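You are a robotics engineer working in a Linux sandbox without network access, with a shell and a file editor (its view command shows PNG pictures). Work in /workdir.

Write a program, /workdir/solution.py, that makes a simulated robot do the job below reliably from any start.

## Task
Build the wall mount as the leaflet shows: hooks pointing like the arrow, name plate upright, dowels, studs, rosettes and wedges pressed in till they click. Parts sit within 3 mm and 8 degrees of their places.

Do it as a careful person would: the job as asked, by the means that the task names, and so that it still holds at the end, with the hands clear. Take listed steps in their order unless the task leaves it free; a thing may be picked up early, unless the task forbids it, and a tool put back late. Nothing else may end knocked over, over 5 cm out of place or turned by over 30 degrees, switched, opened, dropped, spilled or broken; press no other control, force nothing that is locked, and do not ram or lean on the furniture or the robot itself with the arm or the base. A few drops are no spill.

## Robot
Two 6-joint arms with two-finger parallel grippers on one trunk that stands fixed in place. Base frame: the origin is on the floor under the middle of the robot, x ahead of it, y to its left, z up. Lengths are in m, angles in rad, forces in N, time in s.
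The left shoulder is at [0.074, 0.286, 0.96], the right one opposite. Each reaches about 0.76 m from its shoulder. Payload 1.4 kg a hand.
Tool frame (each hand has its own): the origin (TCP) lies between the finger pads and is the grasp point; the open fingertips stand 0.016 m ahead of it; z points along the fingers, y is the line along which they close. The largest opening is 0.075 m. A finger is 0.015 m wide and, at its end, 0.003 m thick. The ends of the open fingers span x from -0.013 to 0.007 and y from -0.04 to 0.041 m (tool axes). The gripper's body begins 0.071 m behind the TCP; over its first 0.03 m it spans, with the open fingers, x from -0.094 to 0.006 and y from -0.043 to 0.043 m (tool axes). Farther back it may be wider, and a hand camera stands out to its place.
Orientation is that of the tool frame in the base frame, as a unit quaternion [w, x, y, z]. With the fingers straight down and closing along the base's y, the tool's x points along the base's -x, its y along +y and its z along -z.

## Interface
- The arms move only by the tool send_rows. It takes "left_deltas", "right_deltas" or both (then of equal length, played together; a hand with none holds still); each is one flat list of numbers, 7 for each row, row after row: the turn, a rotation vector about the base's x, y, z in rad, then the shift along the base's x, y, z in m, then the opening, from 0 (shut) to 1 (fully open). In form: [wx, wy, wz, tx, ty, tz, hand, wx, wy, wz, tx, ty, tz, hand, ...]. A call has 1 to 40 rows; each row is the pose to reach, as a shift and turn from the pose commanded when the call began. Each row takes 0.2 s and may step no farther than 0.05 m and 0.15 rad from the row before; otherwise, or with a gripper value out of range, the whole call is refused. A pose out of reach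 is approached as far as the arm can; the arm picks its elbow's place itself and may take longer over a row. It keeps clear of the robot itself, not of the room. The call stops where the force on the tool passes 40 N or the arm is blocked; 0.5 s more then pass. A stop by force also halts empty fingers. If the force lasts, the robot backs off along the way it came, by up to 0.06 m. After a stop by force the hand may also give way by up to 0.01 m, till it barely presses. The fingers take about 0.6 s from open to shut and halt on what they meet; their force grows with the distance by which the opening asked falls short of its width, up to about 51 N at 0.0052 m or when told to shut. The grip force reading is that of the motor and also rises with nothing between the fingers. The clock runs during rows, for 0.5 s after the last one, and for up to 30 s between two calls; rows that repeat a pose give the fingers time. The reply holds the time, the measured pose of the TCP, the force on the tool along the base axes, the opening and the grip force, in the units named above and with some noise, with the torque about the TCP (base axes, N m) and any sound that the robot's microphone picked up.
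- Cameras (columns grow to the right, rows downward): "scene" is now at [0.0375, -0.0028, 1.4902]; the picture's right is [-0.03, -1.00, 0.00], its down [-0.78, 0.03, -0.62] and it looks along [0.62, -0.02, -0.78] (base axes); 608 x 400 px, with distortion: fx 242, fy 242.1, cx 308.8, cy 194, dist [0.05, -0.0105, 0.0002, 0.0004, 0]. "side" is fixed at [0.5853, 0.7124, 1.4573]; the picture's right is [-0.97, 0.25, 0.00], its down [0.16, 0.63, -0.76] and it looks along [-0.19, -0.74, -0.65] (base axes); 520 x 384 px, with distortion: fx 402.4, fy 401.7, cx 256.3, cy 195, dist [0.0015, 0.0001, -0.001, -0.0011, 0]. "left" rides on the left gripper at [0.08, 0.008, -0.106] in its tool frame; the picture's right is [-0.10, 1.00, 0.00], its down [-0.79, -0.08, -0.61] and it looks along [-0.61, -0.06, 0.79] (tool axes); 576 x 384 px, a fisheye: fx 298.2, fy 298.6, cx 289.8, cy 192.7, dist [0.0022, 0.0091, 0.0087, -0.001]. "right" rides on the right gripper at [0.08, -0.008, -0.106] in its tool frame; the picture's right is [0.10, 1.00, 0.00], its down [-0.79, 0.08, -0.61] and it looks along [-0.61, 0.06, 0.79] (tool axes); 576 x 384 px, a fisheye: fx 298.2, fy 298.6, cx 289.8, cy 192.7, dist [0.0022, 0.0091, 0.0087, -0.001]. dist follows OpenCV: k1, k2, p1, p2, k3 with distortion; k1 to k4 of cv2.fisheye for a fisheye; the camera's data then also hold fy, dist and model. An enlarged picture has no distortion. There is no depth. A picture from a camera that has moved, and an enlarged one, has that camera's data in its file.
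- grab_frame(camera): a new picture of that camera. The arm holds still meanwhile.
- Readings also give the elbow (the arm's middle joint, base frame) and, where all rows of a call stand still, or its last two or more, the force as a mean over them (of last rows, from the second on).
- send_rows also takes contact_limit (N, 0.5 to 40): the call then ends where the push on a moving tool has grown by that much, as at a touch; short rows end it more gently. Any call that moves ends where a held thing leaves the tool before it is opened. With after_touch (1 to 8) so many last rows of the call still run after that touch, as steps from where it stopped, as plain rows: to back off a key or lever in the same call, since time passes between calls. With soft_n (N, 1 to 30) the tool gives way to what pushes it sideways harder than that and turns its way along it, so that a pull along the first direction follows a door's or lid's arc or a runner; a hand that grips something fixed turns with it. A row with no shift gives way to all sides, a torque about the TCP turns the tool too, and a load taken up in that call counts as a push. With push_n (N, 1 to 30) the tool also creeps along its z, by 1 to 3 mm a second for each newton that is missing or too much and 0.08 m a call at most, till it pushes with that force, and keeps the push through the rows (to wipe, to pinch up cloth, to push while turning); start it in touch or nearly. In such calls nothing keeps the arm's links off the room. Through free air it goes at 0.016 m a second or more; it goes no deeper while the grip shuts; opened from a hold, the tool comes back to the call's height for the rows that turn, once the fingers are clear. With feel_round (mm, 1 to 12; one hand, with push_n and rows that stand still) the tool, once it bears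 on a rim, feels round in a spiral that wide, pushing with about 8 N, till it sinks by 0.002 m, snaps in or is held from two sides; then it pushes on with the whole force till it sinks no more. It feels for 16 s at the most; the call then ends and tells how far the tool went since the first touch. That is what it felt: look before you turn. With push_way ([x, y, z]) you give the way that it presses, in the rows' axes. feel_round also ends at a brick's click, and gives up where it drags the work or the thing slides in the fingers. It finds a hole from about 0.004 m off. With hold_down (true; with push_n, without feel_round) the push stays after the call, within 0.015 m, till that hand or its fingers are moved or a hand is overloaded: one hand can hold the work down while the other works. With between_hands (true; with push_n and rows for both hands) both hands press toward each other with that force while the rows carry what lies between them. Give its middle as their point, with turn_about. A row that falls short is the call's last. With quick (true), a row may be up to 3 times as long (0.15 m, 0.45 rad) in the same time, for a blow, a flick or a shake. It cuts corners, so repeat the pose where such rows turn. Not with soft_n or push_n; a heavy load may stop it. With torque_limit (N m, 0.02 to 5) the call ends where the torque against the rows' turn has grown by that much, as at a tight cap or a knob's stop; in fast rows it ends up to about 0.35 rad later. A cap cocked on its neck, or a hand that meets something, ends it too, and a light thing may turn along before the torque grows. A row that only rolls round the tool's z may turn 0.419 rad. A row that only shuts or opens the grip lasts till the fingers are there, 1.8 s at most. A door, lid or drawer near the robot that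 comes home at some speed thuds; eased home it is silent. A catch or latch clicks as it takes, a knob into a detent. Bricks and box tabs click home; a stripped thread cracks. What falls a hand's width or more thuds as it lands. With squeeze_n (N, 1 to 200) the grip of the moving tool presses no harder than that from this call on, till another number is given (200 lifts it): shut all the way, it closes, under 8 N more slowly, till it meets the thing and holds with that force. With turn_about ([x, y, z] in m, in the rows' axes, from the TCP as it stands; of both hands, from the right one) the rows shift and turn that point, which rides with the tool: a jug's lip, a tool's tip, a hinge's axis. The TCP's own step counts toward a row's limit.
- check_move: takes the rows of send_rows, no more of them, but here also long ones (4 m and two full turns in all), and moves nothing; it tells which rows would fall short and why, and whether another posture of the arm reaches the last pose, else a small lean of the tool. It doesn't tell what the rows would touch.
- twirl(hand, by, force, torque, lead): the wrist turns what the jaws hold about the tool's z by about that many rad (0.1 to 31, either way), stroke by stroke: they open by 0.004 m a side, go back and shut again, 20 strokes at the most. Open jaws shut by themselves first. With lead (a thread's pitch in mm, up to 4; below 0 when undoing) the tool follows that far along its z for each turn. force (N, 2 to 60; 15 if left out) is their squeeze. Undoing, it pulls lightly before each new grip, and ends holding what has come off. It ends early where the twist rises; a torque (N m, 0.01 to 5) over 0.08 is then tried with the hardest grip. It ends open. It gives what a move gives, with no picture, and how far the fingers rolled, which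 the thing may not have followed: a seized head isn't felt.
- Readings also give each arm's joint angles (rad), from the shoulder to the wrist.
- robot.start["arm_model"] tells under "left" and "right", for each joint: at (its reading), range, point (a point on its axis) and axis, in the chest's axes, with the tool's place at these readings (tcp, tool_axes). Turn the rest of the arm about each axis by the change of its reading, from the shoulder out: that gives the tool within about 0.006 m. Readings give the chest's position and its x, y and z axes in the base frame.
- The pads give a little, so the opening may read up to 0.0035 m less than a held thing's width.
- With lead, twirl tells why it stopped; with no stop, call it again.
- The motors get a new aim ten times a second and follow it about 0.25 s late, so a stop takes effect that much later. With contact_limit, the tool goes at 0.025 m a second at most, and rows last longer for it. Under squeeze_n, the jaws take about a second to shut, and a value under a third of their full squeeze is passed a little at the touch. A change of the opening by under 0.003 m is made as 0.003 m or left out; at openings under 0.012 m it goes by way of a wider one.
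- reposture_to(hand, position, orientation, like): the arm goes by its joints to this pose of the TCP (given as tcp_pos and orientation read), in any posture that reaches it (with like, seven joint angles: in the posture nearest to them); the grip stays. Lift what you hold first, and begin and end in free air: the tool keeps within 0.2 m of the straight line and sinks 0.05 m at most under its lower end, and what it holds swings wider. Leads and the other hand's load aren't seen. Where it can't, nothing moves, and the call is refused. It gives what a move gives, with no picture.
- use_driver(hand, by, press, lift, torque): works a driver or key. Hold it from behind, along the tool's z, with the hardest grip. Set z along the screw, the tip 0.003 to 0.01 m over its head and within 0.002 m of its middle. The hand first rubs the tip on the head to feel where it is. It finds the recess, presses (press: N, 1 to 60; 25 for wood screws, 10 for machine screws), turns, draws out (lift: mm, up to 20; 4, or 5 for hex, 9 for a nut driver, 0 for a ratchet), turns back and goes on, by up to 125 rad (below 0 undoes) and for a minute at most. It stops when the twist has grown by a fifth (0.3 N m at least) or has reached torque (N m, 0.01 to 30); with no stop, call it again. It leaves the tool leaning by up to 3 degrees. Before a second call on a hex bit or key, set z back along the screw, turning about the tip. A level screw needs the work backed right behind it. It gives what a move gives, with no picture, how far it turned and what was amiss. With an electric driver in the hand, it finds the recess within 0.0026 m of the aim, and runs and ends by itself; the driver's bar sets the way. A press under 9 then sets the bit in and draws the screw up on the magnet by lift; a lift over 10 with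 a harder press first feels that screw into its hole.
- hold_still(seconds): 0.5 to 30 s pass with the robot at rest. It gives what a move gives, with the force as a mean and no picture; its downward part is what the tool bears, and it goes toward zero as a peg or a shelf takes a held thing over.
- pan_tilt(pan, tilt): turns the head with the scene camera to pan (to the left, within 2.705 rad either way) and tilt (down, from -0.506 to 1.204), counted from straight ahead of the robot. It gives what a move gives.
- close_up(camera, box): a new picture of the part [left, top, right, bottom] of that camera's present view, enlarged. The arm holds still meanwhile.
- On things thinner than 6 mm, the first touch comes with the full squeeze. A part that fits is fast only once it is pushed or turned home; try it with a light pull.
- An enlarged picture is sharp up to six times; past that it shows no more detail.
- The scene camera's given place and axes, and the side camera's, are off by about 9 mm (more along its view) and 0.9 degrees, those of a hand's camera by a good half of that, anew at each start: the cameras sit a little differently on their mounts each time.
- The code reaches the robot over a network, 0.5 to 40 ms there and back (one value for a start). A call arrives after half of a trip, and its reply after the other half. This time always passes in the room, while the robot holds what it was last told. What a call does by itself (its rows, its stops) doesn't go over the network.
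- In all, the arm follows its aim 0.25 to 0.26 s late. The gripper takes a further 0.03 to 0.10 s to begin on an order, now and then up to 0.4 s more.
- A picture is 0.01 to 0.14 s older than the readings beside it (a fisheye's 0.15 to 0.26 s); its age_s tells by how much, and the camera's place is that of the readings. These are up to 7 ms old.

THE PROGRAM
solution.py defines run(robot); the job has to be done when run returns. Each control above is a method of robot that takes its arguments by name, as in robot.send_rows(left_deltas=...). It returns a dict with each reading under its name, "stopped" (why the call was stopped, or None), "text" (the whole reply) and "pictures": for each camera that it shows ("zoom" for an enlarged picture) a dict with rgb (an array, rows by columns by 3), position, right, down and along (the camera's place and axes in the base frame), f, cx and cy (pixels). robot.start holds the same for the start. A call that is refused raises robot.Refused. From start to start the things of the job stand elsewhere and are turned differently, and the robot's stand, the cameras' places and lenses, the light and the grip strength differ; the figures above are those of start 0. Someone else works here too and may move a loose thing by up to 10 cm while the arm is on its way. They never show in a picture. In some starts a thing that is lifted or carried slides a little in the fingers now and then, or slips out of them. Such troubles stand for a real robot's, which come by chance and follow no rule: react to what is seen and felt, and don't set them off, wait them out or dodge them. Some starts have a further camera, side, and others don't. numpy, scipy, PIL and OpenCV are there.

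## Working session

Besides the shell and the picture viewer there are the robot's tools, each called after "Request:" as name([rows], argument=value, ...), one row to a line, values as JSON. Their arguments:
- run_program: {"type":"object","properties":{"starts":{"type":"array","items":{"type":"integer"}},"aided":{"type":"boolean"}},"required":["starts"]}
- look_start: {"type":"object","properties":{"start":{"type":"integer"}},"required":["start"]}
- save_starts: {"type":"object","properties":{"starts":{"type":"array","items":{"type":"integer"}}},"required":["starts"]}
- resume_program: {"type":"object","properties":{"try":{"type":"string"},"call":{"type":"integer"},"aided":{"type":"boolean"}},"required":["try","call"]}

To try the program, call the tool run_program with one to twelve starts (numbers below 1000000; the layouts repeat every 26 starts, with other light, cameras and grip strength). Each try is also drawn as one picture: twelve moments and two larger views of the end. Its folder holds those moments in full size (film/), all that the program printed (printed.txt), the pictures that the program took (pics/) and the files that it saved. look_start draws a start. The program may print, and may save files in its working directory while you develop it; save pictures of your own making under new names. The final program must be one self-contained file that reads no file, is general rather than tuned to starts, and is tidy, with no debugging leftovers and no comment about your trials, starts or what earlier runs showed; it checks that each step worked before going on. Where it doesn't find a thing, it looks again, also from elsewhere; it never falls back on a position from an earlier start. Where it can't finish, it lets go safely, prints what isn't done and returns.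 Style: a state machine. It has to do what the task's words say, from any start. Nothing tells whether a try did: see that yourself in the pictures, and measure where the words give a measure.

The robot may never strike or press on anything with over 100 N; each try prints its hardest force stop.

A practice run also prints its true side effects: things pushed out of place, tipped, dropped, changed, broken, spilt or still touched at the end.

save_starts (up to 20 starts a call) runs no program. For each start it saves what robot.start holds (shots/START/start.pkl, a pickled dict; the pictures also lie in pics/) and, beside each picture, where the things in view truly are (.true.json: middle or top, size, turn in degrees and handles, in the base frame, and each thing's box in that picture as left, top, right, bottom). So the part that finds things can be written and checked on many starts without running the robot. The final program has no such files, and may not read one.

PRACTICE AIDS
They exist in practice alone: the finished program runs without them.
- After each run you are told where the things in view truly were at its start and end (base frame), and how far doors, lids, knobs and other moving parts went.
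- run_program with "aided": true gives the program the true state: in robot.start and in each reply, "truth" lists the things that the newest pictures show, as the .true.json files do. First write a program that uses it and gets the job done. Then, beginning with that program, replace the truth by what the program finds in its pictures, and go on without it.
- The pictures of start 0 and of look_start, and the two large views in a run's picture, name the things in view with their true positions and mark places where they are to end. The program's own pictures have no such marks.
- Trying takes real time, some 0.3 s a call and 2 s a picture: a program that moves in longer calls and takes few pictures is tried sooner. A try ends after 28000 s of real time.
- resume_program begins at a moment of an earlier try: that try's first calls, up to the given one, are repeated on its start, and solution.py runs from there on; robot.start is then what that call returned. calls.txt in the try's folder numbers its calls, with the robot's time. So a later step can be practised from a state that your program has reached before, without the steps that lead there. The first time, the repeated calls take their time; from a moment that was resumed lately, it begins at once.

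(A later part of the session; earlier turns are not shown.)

View /workdir/v/a.png

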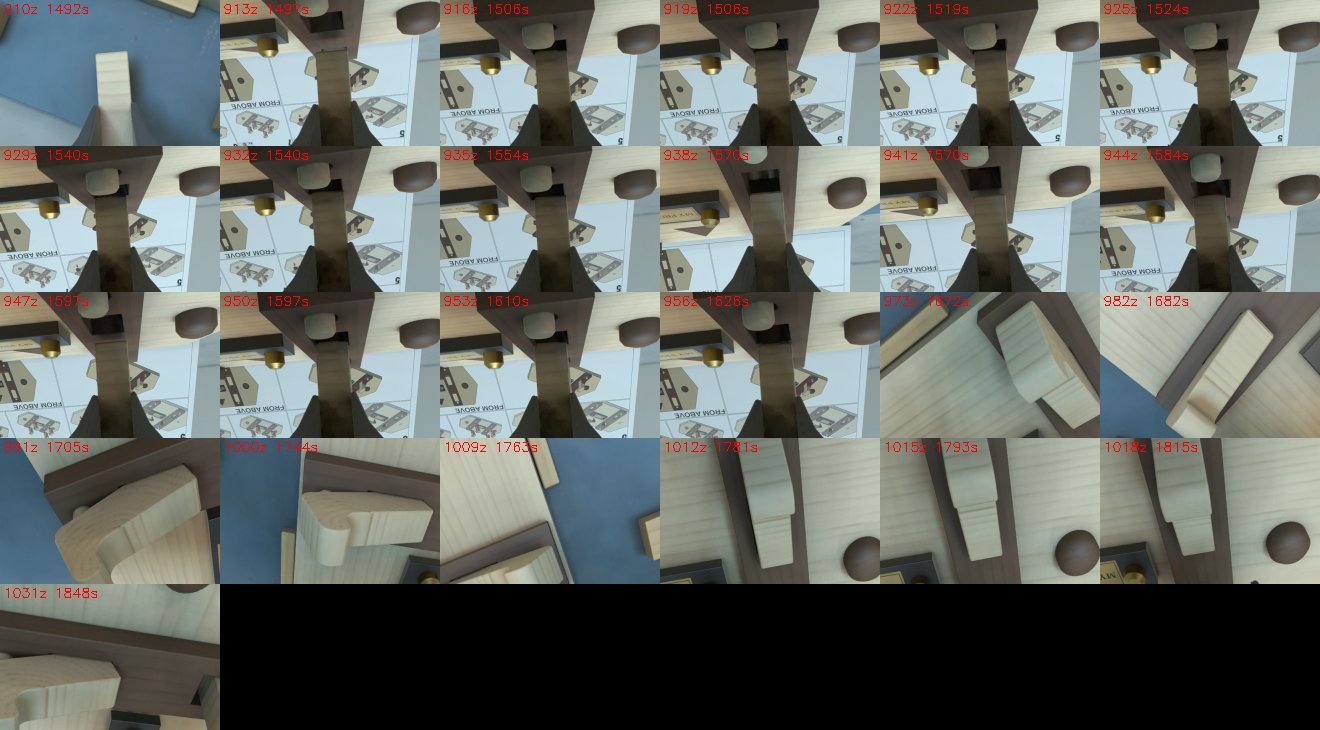

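```bash
cd /workdir && cat exp/replan.py && sed -n 1,148p src/58_planning.py && sed -n 208,241p src/60_rig.py
```

```text
from lib import *
import builtins,re as _re
import lib
for run in sys.argv[1:]:
    L=open(f'/workdir/runs/{run}/log.txt').read().split('\n');c=0;todo=[];last=None
    for l in L:
        if l.startswith('  #'): c=int(l.split()[0][1:])
        if l.startswith('== PLAN'): last=c
        if l.startswith('plan ') and last is not None: todo.append((last,l.split()[1],float(l.split()[2])));last=None
    out=[];lib.LOG[0]=open('/dev/null','w');t=time.process_time()
    for c,hand,cost in todo:
        job=Job(SimpleNamespace(start={}));load_state(job,f'/workdir/runs/{run}',c,'PLAN')
        b=job.bench;places=b.open_places()
        if not places: continue
        kind=places[0].kind;parts=b.strays() or b.loose(kind)
        tr=b.next_transfer(parts,places,job.rig.arms)
        new=tr.cost if tr else np.inf
        out.append('%s %s%.1f>%s%.1f%s'%(kind.name[:3],hand[0],cost,tr.arm.hand[0] if tr else '-',new,' !!' if new>cost+0.8 else ''))
    builtins.print(run,'lb',[round(a.least_bend,2) for a in job.rig.arms],'%.0fs'%(time.process_time()-t),' | '.join(out),flush=True)
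# ---------------------------------------------------------------- planning

# From roomy to tight: the play of each open finger, the room at its side in mm, the room below it, and the cost.
ROOMS = ((7 * MM, 4, 2.5 * MM, 0.0), (4.5 * MM, 2, 1.5 * MM, 0.35), (2.5 * MM, 1, 0.7 * MM, 1.1),
         (2 * MM, 0, 0.0, 4.0))
# How unsure it is to put a part down in each of its rests for a new grip; None where that isn't done.
UNSURE = {DOWEL: (0.3, 0.5), BATTEN: (0.2, None, None), PLATE: (0.2, None, None, 1.0, 1.0), STUD: (None, 0.8, 0.8),
          ROSETTE: (0.3, 0.3, 0.6, 0.6), HOOK: (0.2, 0.3, 0.3, 0.3, None, None), WEDGE: (0.9, 0.3, 1.5, None)}

# A part is let go this far over the ground if the fingers reach below it.
DROP_HEIGHT = 6 * MM

Station = namedtuple("Station", "pose tool play place")
Transfer = namedtuple("Transfer", "arm part width retreat source target cost")


class Surroundings:
    """The things that a hand has to keep clear of, and the tool poses at which something has gone wrong."""

    def __init__(self, relief, failures=()):
        self.relief, self.failures = relief, failures
        self.grown = [relief.grown(side) for _, side, _, _ in ROOMS]

    def room(self, tools, widths, retreats):
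        """For each tool pose, the first of ROOMS that it has, also on its way back; len(ROOMS) if none."""
        def clear(chosen, k, points, shares):
            for share in shares:
                poses = (tools[chosen] @ pose(np.outer(retreats[chosen], -EZ * share))).astype(np.float32)
                chosen = chosen[self.grown[k].clearance(apply(poses, points)) > ROOMS[k][2]]
            return chosen

        found = np.full(len(tools), len(ROOMS))
        for width in np.unique(widths):
            chosen = np.flatnonzero((widths == width) & (self.grown[0].clearance(wrist_points(tools)) > 0))
            for k in reversed(range(len(ROOMS))):
                gap = round((width + 2 * ROOMS[k][0]) / MM)
                chosen = clear(chosen, k, finger_points(gap, round(width / MM)), (0, 0.5, 1))
                if k >= 2:
                    chosen = clear(chosen, 0 if k == 2 else k, body_points(gap + (6 if k == 2 else 0)), (0, 1))
                found[chosen] = k
        return found

    def drawbacks(self, tools, points):
        """What it costs at each tool pose that the camera doesn't see these points, that it is too low to see the
        tray well, or that the pose has failed before."""
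        eyes = tools[:, :3] @ CAMERA
        costs = 1 - self.relief.openness(eyes, points[::len(points) // 9 + 1]) + 25 * np.maximum(0.06 - eyes[:, 2], 0)
        for failure in self.failures:
            near = np.flatnonzero(np.linalg.norm(tools[:, :3, 3] - failure[:3, 3], axis=1) < 0.03)
            if len(near):
                far, turn = apart(tools[near], failure)
                costs[near] += 1.5 * np.exp(-(far / 0.015) ** 2 - (turn / 0.3) ** 2)
        return costs

    def free_spots(self, radius, count, highest):
        """Level spots up to that height with that much room around them, roomiest first, as (x, y, z)."""
        heights = self.relief.heights[::2, ::2]
        level = (cv2.dilate(heights, None) - cv2.erode(heights, None) < MM) & (heights < highest + MM)
        x, y = np.moveaxis(np.moveaxis(np.indices(heights.shape), 0, -1) * 2 * MM + Relief.CORNER, -1, 0)
        level &= (x > MAT[0]) & (x < MAT[1]) & (np.abs(y) < MAT[2] + 0.1)
        room = cv2.distanceTransform(level.astype(np.uint8), cv2.DIST_L2, 3) * 2 * MM
        merit = np.where(room > radius, np.minimum(room, radius + 0.02) - 0.04 * np.hypot(x + 0.1, y) + 1, 0)
        spots = []
        while len(spots) < count and merit.max() > 0:
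            best = np.unravel_index(merit.argmax(), merit.shape)
            spots.append((x[best], y[best], heights[best]))
            merit[np.hypot(x - x[best], y - y[best]) < 0.06] = 0
        return spots


def strain(arm, tools):
    """The cost of each tool pose for an arm: infinite out of reach, and rising toward the joints' limits."""
    margin, at_best = arm.margins(tools)
    costs = np.interp(margin, (-0.21, 0.06, 0.18, 0.28, 0.4), (5.5, 0.96, 0.15, 0.045, 0))
    return np.where(at_best > 0.06, costs, np.inf)


class Stop:
    """A pose of a part, with what it costs each arm to hold it there in each grip."""

    def __init__(self, kind, grips, T, arms, toll=0.0, place=None, rise=0.02, floor=TABLE):
        poses = alike(kind, T)
        self.kind, self.pose, self.toll, self.place, self.grips = kind, T, toll, place, grips
        up = poses[:, 2, :3]
        level = (np.abs(up @ grips.poses[:, :3, 1].T) < 0.52) & (up @ grips.poses[:, :3, 2].T < -0.4)
        which, self.grip = np.nonzero(level)
        self.poses = poses[which]
        self.tools = self.poses @ grips.poses[self.grip]
        self.keep((self.tools[:, 2, :3] @ GRIPPER_CORNERS.T).min(1) + self.tools[:, 2, 3] > floor + 0.7 * MM)
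        self.costs = np.array([np.maximum(strain(arm, self.tools), strain(arm, shifted(self.tools, EZ * rise)))
                               for arm in arms]) + 0.3 * (1 - self.tools[:, 2, 2] ** 2) * (2 if place else 1)
        self.rooms = None
        self.tabulate()

    def keep(self, chosen):
        self.grip, self.poses, self.tools = self.grip[chosen], self.poses[chosen], self.tools[chosen]

    def tabulate(self):
        reached = np.isfinite(self.costs).any(0)
        self.keep(reached)
        self.costs = self.costs[:, reached]
        self.rooms = None if self.rooms is None else self.rooms[reached]
        self.table = np.full((len(self.costs), len(self.grips.poses)), np.inf, np.float32)
        for row, costs in zip(self.table, self.costs):
            np.minimum.at(row, self.grip, costs)

    def check(self, surroundings):
        """Adds what the things around cost; until then, the costs are hopeful."""
        self.rooms = surroundings.room(self.tools, self.grips.widths[self.grip], self.grips.retreats[self.grip])
        self.costs = self.costs + np.array([room[3] for room in ROOMS] + [np.inf])[self.rooms]
        self.tabulate()
        self.costs += 0.6 * surroundings.drawbacks(self.tools, apply(self.pose, self.kind.shape.skin))
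        self.tabulate()

    def station(self, arm_index, grip):
        best = np.where(self.grip == grip, self.costs[arm_index], np.inf).argmin()
        return Station(self.poses[best], self.tools[best], ROOMS[self.rooms[best]][0], self.place)


def stops_between(kind, grips, arms, surroundings, on_board=True, drop=0.0):
    """The poses in which a part may be let go, so far over the ground, to be taken anew; a pale one would hardly
    show on the board."""
    highest = BOARD if on_board and kind.colour != "pale" else 0
    stops = [Stop(kind, grips, T, arms, 0.4, floor=T[2, 3]) for T in kind.seats
             if surroundings.relief.clearance(apply(T, kind.shape.skin)) > -MM]
    for rest, toll in zip(kind.rests, UNSURE[kind]):
        if toll is not None:
            radius = np.linalg.norm(apply(rest.pose, kind.shape.corners)[:, :2], axis=1).max()
            for spot in surroundings.free_spots(min(radius, 0.045) + 8 * MM, 12, highest):
                for yaw in np.arange(0, max(rest.period, 0.1) - 0.01, np.pi / 6):
                    T = flat_pose(*spot, yaw) @ rest.pose
                    if surroundings.grown[0].clearance(apply(T, kind.shape.skin)) > -MM:
                        stops.append(Stop(kind, grips, shifted(T, EZ * drop), arms, toll, floor=spot[2]))
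    return stops


def stops_at(places, grips, arms):
    """The poses in which a part may be let go at these places; short of home, it has to be pressed afterwards."""
    return [Stop(place.kind, grips, shifted(place.pose, EZ * short), arms, 0.8 * (short > 0) + short * 90, place,
                 place.travel + 5 * MM - short)
            for place in places for short in np.arange(0, place.travel - 4 * MM if place.clicks else MM, 3 * MM)]


def cheapest_route(start, stops, goals, surroundings, most):
    """The cost and the legs (arm's index, grip, stop, next stop) of the best way to a goal in so many legs at most."""
    weakness, nodes = start.grips.weakness + 1, [start, *stops, *goals]
    tolls = np.array([node.toll for node in nodes], np.float32)
    tables = np.array([node.table for node in nodes]).reshape(len(nodes), -1)
    def look(self, arm, things=(), held=(), pressing=False):
        """A picture of the hand's camera, placed by the tray in it, or by the readings where the tray doesn't show.

        Things and held list (shape, pose) pairs that may hide the tray, the latter in the tool frame.
        """
        view = self.picture(arm.hand)
        expected = arm.tool @ arm.mount
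        carried = [(gripper_shape(round(arm.gap / MM)), np.eye(4)), *held]
        known, tray = arm.calibrated, TRAY if expected[2, 3] > 0.045 else TRAY_FROM_THE_SIDE
        best, sharp = Guess(0.45, expected), False
        for rough in (False, True) if known else (True,):
            view.pose = expected
            if rough:
                likeness = tray_likeness(view, [(s, arm.tool @ T) for s, T in carried])
                spread = np.repeat([0.004, 0.015] if known else [0.012, 0.05], 3)
                view.pose = nudged(expected, search(lambda x: likeness(nudged(expected, x)), spread)[0])
            others = [*things, *((s, view.pose @ inverse(arm.mount) @ T) for s, T in carried)]
            information, weights = locate_camera([view], tray, others, (8, 4, 2.5), *((0.0014, 0.006) if known else ()))
            support, off = weights.mean(), apart(view.pose @ inverse(arm.mount), arm.tool)[0]
            log("look", arm.hand, rough, len(weights), support, short(difference(view.pose @ inverse(arm.mount), arm.tool)))  # dev
            if len(weights) <= 80:
                break
            if support > best.score and (not known or off < (0.025 if support > 0.7 else 0.012)):
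                best = Guess(support, view.pose)
                sharp = np.trace(np.linalg.inv(information + np.eye(6))[:3, :3]) < (0.7 * MM) ** 2
                if support > 0.66 or off < 3 * MM:
                    break
        view.pose = best.pose
        if best.pose is not expected and not pressing:
            seen = view.pose @ inverse(arm.mount)
            if sharp:
                arm.learn(seen)
            arm.offset = difference(seen, arm.pose_at(arm.q))
        return view
```

```bash
cd /workdir && grep -n "class Grips\|^def grips_of\|^def also_askew\|^Grips" -A14 src/46_grips.py | head -80; grep -n "def travel" -A34 src/60_rig.py; grep -nE "^  #|^plan .*|^== PLAN" runs/037_start273/log.txt | grep -B1 -A1 "== PLAN" | grep -E "^[0-9]+:(plan|  #)" | cut -c1-140 | sed -n '44,70p'; ls runs/041_start1027/pics | grep png | sed 's/.png//' | awk -F_ '$1>=960' | sort -n | tr '\n' ' '
```

```text
7:class Grips:
8-    """The ways to hold a kind of part: tool poses in the part's frame, their widths and their weakness, and
9-    how far back along the fingers the hand is clear of the part.
10-
11-    Each pinch is the axis along which the fingers close, the width there, the corners of the faces that the pads
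12-    may bear on, and the points on which to put the pads. Lengths are in millimetres.
13-    """
14-
15-    def __init__(self, kind, pinches):
16-        found = []
17-        for axis, width, (low, high), anchors in pinches:
18-            face = box_corners(*[np.arange(a, b + 0.1, 0.7) for a, b in zip(low, high)]) * MM
19-            face = face[::len(face) // 1500 + 1]
20-            for anchor, angle, (x, z) in itertools.product(anchors, np.arange(-180, 180, 5) * DEG, PAD_SPOTS):
21-                along = rotation(axis * angle) @ -(EX if axis[2] else EZ)
--
77:def grips_of(kind):
78-    return Grips(kind, PINCHES[kind])
79-
80-
81:def also_askew(grips):
82-    """These grips, and the same with the fingers leaning to either side: the pads then hold a flat part by edges."""
83-    turns = [nudged(np.eye(4), np.r_[0, 0, 0, EX * angle * DEG], EZ * 0.012) for angle in (0, -12, 12)]
84-    return SimpleNamespace(poses=np.vstack([grips.poses @ turn for turn in turns]), retreats=np.tile(grips.retreats, 3),
85-                           widths=np.add.outer((0, MM, MM), grips.widths).ravel(),
86-                           weakness=np.add.outer((0, 1.5, 1.5), grips.weakness).ravel())
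87-
88-
89-def is_round(kind):
90-    return kind.rests[0].period == 0
91-
92-
93-def lies_level(part):
94-    """Whether a part stands on its foot or lies flat on a side."""
95-    return np.abs(part.pose[2, :3]).max() > 0.995 or is_round(part.kind) and abs(part.pose[2, 2]) < 0.1
88:    def travel(self, arm, goal, relief, gap=None, load=None, room=0.015, leaving=()):
89-        """Moves the tool through the leaving poses, then over the relief to the goal; load lists what it holds.
90-
91-        The fingers go to the gap once they are above everything.
92-        """
93-        cloud = np.vstack([hand_points(arm.gap), *([] if gap is None else [hand_points(gap)]),
94-                           *([] if load is None else [load])])
95-        arm.commanded = between(arm.commanded, arm.read, 0.3 if apart(arm.commanded, arm.read)[0] < 4 * MM else 1)
96-        relief = relief.grown(8)
97-        poses = [arm.aim, *leaving]
98-        for height in np.arange(0.03, 0.32, 0.01):
99-            ends = arm.raised(poses[-1], height), arm.raised(goal, height)
100-            tools = arm.pose_at(np.linspace(*arm.joints_for(np.array(ends)), 50))
101-            if min(relief.clearance(points).min() for points in (apply(tools, cloud), wrist_points(tools))) > room:
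102-                break
103-        up = [q for A, B in zip(poses, poses[1:]) for q in arm.straight(A, B, 0.01)]
104-        up += arm.straight(poses[-1], ends[0], 0.02) + [arm.joints_for(ends[0])]
105-        arm.offset = arm.lag = np.zeros(6)
106-        onward = [arm.joints_for(ends[1])] * 2 + arm.straight(ends[1], goal, 0.02)
107-        if gap is None:
108-            stopped = self.follow(arm, up + onward, rest=2)
109-        else:
110-            stopped = self.follow(arm, up) if ends[0][2, 3] > poses[0][2, 3] else None
111-            stopped = stopped or self.follow(arm, onward, rest=2, wait=3, opening=min(gap / FULL_GAP, 1.0))
112-        if stopped or apart(arm.tool, goal)[0] > 0.015:
113-            raise Trouble(f"the {arm.hand} hand did not get through: {stopped or 'the goal is out of its reach'}")
114-        if gap is not None and arm.gap > gap + 4 * MM:
115-            raise Trouble(f"the {arm.hand} hand's fingers do not shut")
116-
117-    def park(self, arm, relief_of):
118-        if np.abs(arm.q - arm.parked).max() > 0.05:
119-            self.travel(arm, arm.pose_at(arm.parked), relief_of(), room=0.03)
120-
121-    def set_gap(self, arm, gap, **options):
122-        self.send(arm, [arm.commanded] * 2, opening=min(gap / FULL_GAP, 1.0), **options)
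2090:plan left 3.95 width 24.0 ('+15/82', 7.0, array([ 20.2, 434.9,  -1.3])) ('+15/90', 7.0, array([-56. , 215. ,   9.5])) grip [ -0.    -11
2169:  #872 grab_frame scene
2173:plan left 2.524 width 40.0 ('+34/-90', 7.0, array([-56. , 213.6,   9.2])) ('-55/-150', 7.0, array([-156. ,    6.9,    0. ])) grip [  8.
2252:  #907 grab_frame scene
2256:plan left 1.027 width 19.0 ('+10/-60', 7.0, array([-156.,    8.,   -0.])) ('+10/-0', 7.0, array([-37.6,  75. ,  19. ])) grip [-4.633  0
2335:  #941 grab_frame scene
2339:plan right 2.066 width 18.0 ('+40/0', 7.0, array([-145.1, -378.1,    0. ])) ('+40/-0', 4.5, array([-53.5,  75. ,  19. ])) grip [-12.95 
2421:  #976 grab_frame scene
2425:plan right 2.065 width 18.0 ('+40/0', 7.0, array([ -75. , -378.1,    0. ])) ('+40/-0', 4.5, array([-53.5, -75. ,  19. ])) grip [-12.95 
2499:  #1007 grab_frame scene
2506:plan right 4.275 width 18.0 ('+39/0', 7.0, array([  64.9, -378. ,    0. ])) ('+40/-0', 4.5, array([ 28.5, -75. ,  28. ])) grip [-12.95 
2598:  #1044 close_up right
2605:  #1045 t1594 right 2  at [ 24.4 -72.8 131.9] F [-2.5, -1.6, -0.5] gap 0.0/41
2638:  #1061 grab_frame scene
2643:plan right 6.177 width 7.0 ('-0/-90', 7.0, array([  -5. , -378.1,    0. ])) ('+0/90', 7.0, array([-146.,    0.,    0.])) grip [ 0.  -3.
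2717:  #1094 grab_frame scene
2722:plan left 4.278 width 18.0 ('+40/0', 7.0, array([-145.7,   -0.4,    0.3])) ('+40/-0', 4.5, array([28.5, 75. , 28. ])) grip [-12.95   -0
2820:  #1133 close_up left
2827:  #1134 t1751 left 2  at [ 25.8  74.4 130.9] F [-3.8, 2.2, -0.6] gap 0.0/41
2855:  #1148 grab_frame scene
2859:  #1149 t1783 left 25  at [-45.7  72.6 148.3] F [-2.0, 0.8, -0.4] gap 74.9/0
963_zoom 964_zoom 965_zoom 966_zoom 967_scene 969_left 972_left 973_zoom 975_zoom 976_zoom 977_zoom 978_zoom 979_scene 981_left 982_zoom 984_zoom 985_zoom 986_zoom 987_zoom 988_scene 990_left 991_zoom 993_zoom 994_zoom 995_zoom 996_zoom 997_scene 999_left 1000_zoom 1002_zoom 1003_zoom 1004_zoom 1005_zoom 1006_scene 1008_left 1009_zoom 1011_left 1012_zoom 1014_left 1015_zoom 1017_left 1018_zoom 1020_left 1024_zoom 1025_zoom 1026_zoom 1027_zoom 1028_scene 1030_left 1031_zoom 1033_zoom 1034_zoom 1035_zoom 1036_zoom 1037_scene 1039_left 1041_left 1043_left 1045_left 1047_left 1049_zoom 1050_zoom 1051_zoom 1052_zoom 1053_scene 1055_right 1057_right 1059_right 1061_right 1063_right 1065_zoom 1066_zoom 1067_zoom 1068_zoom 1069_scene 1071_left 1073_left 1075_left 1077_left 1079_left 1081_zoom 1082_zoom 1083_zoom 1084_zoom 1085_scene 1087_right 1089_right 1091_right 1093_right 1095_right 1097_zoom 1098_zoom 1099_zoom 1100_zoom 1101_scene 
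```

```bash
cd /workdir && md5sum solution.py exp/final_038.py && ./py exp/endviews.py 040 && cp v/a.png v/e040.png && ./py exp/endviews.py 041 && cp v/a.png v/e041.png && ls runs | tail -12
```

```text
c3e7bc1e891a7c213e7f8b933a0686ab  solution.py
c3e7bc1e891a7c213e7f8b933a0686ab  exp/final_038.py
040_start1017 tray 0.88 stud [ 0.2 -0.2  0.6] 0.63 | stud [ 0.2 -0.1  0.7] 0.66 | rosette [-0.1 -0.2  0.2] 0.97 | rosette [ 0.4 -0.2  0.5] 0.96
040_start1018 tray 0.84 stud [ 0.  -0.1 -0. ] 0.55 | stud [0.1 0.1 0.3] 0.53 | rosette [-0.4 -0.  -0.7] 0.94 | rosette [ 0.2 -0.2  1. ] 0.93
040_start1020 tray 0.87 stud [ 0.1  0.  -0. ] 0.62 | stud [-0.   0.5  0.1] 0.42 | rosette [-0.1 -0.3  0.4] 0.95 | rosette [-0.3 -0.3  0.1] 0.96
040_start1024 tray 0.86 stud [0.  0.4 0.1] 0.58 | stud [-0.   0.8  0.2] 0.47 | rosette [-0.2  0.2  0.3] 0.93 | rosette [-0.2  0.2  0.1] 0.92
040_start1025 tray 0.88 stud [ 0.1 -0.1  0. ] 0.53 | stud [ 0.1 -0.1  0. ] 0.63 | rosette [-0.1 -0.1 -0. ] 0.97 | rosette [-0.3 -0.4  0. ] 0.92
041_start1027 tray 0.84 stud [0.2 0.1 0.9] 0.57 | stud [0.2 0.3 0.5] 0.56 | rosette [0.5 0.  1. ] 0.97 | rosette [-0.1  0.1 -0.1] 0.96
041_start1029 tray 0.88 stud [ 0.1 -0.1  0.1] 0.48 | stud [0.1 0.1 0. ] 0.54 | rosette [-0.1 -0.1  0.3] 0.96 | rosette [-0.2 -0.2  0.3] 0.94
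041_start1030 tray 0.85 stud [ 0.2 -0.   0. ] 0.60 | stud [0.1 0.2 0.2] 0.53 | rosette [-0.2 -0.3  0.3] 0.93 | rosette [-0.1 -0.2  0.5] 0.93
041_start1031 tray 0.88 stud [0.1 0.  0. ] 0.53 | stud [0.1 0.2 0.1] 0.56 | rosette [-0.2  0.   0.1] 0.95 | rosette [-0.1 -0.1  0.4] 0.96
041_start1032 tray 0.85 stud [ 0.1 -0.2 -0.2] 0.58 | stud [0. 0. 0.] 0.42 | rosette [-0.2 -0.4 -0.2] 0.96 | rosette [-0.3 -0.5  0.4] 0.92
039_start1038
039_start1039
040_start1017
040_start1018
040_start1020
040_start1024
040_start1025
041_start1027
041_start1029
041_start1030
041_start1031
041_start1032
```

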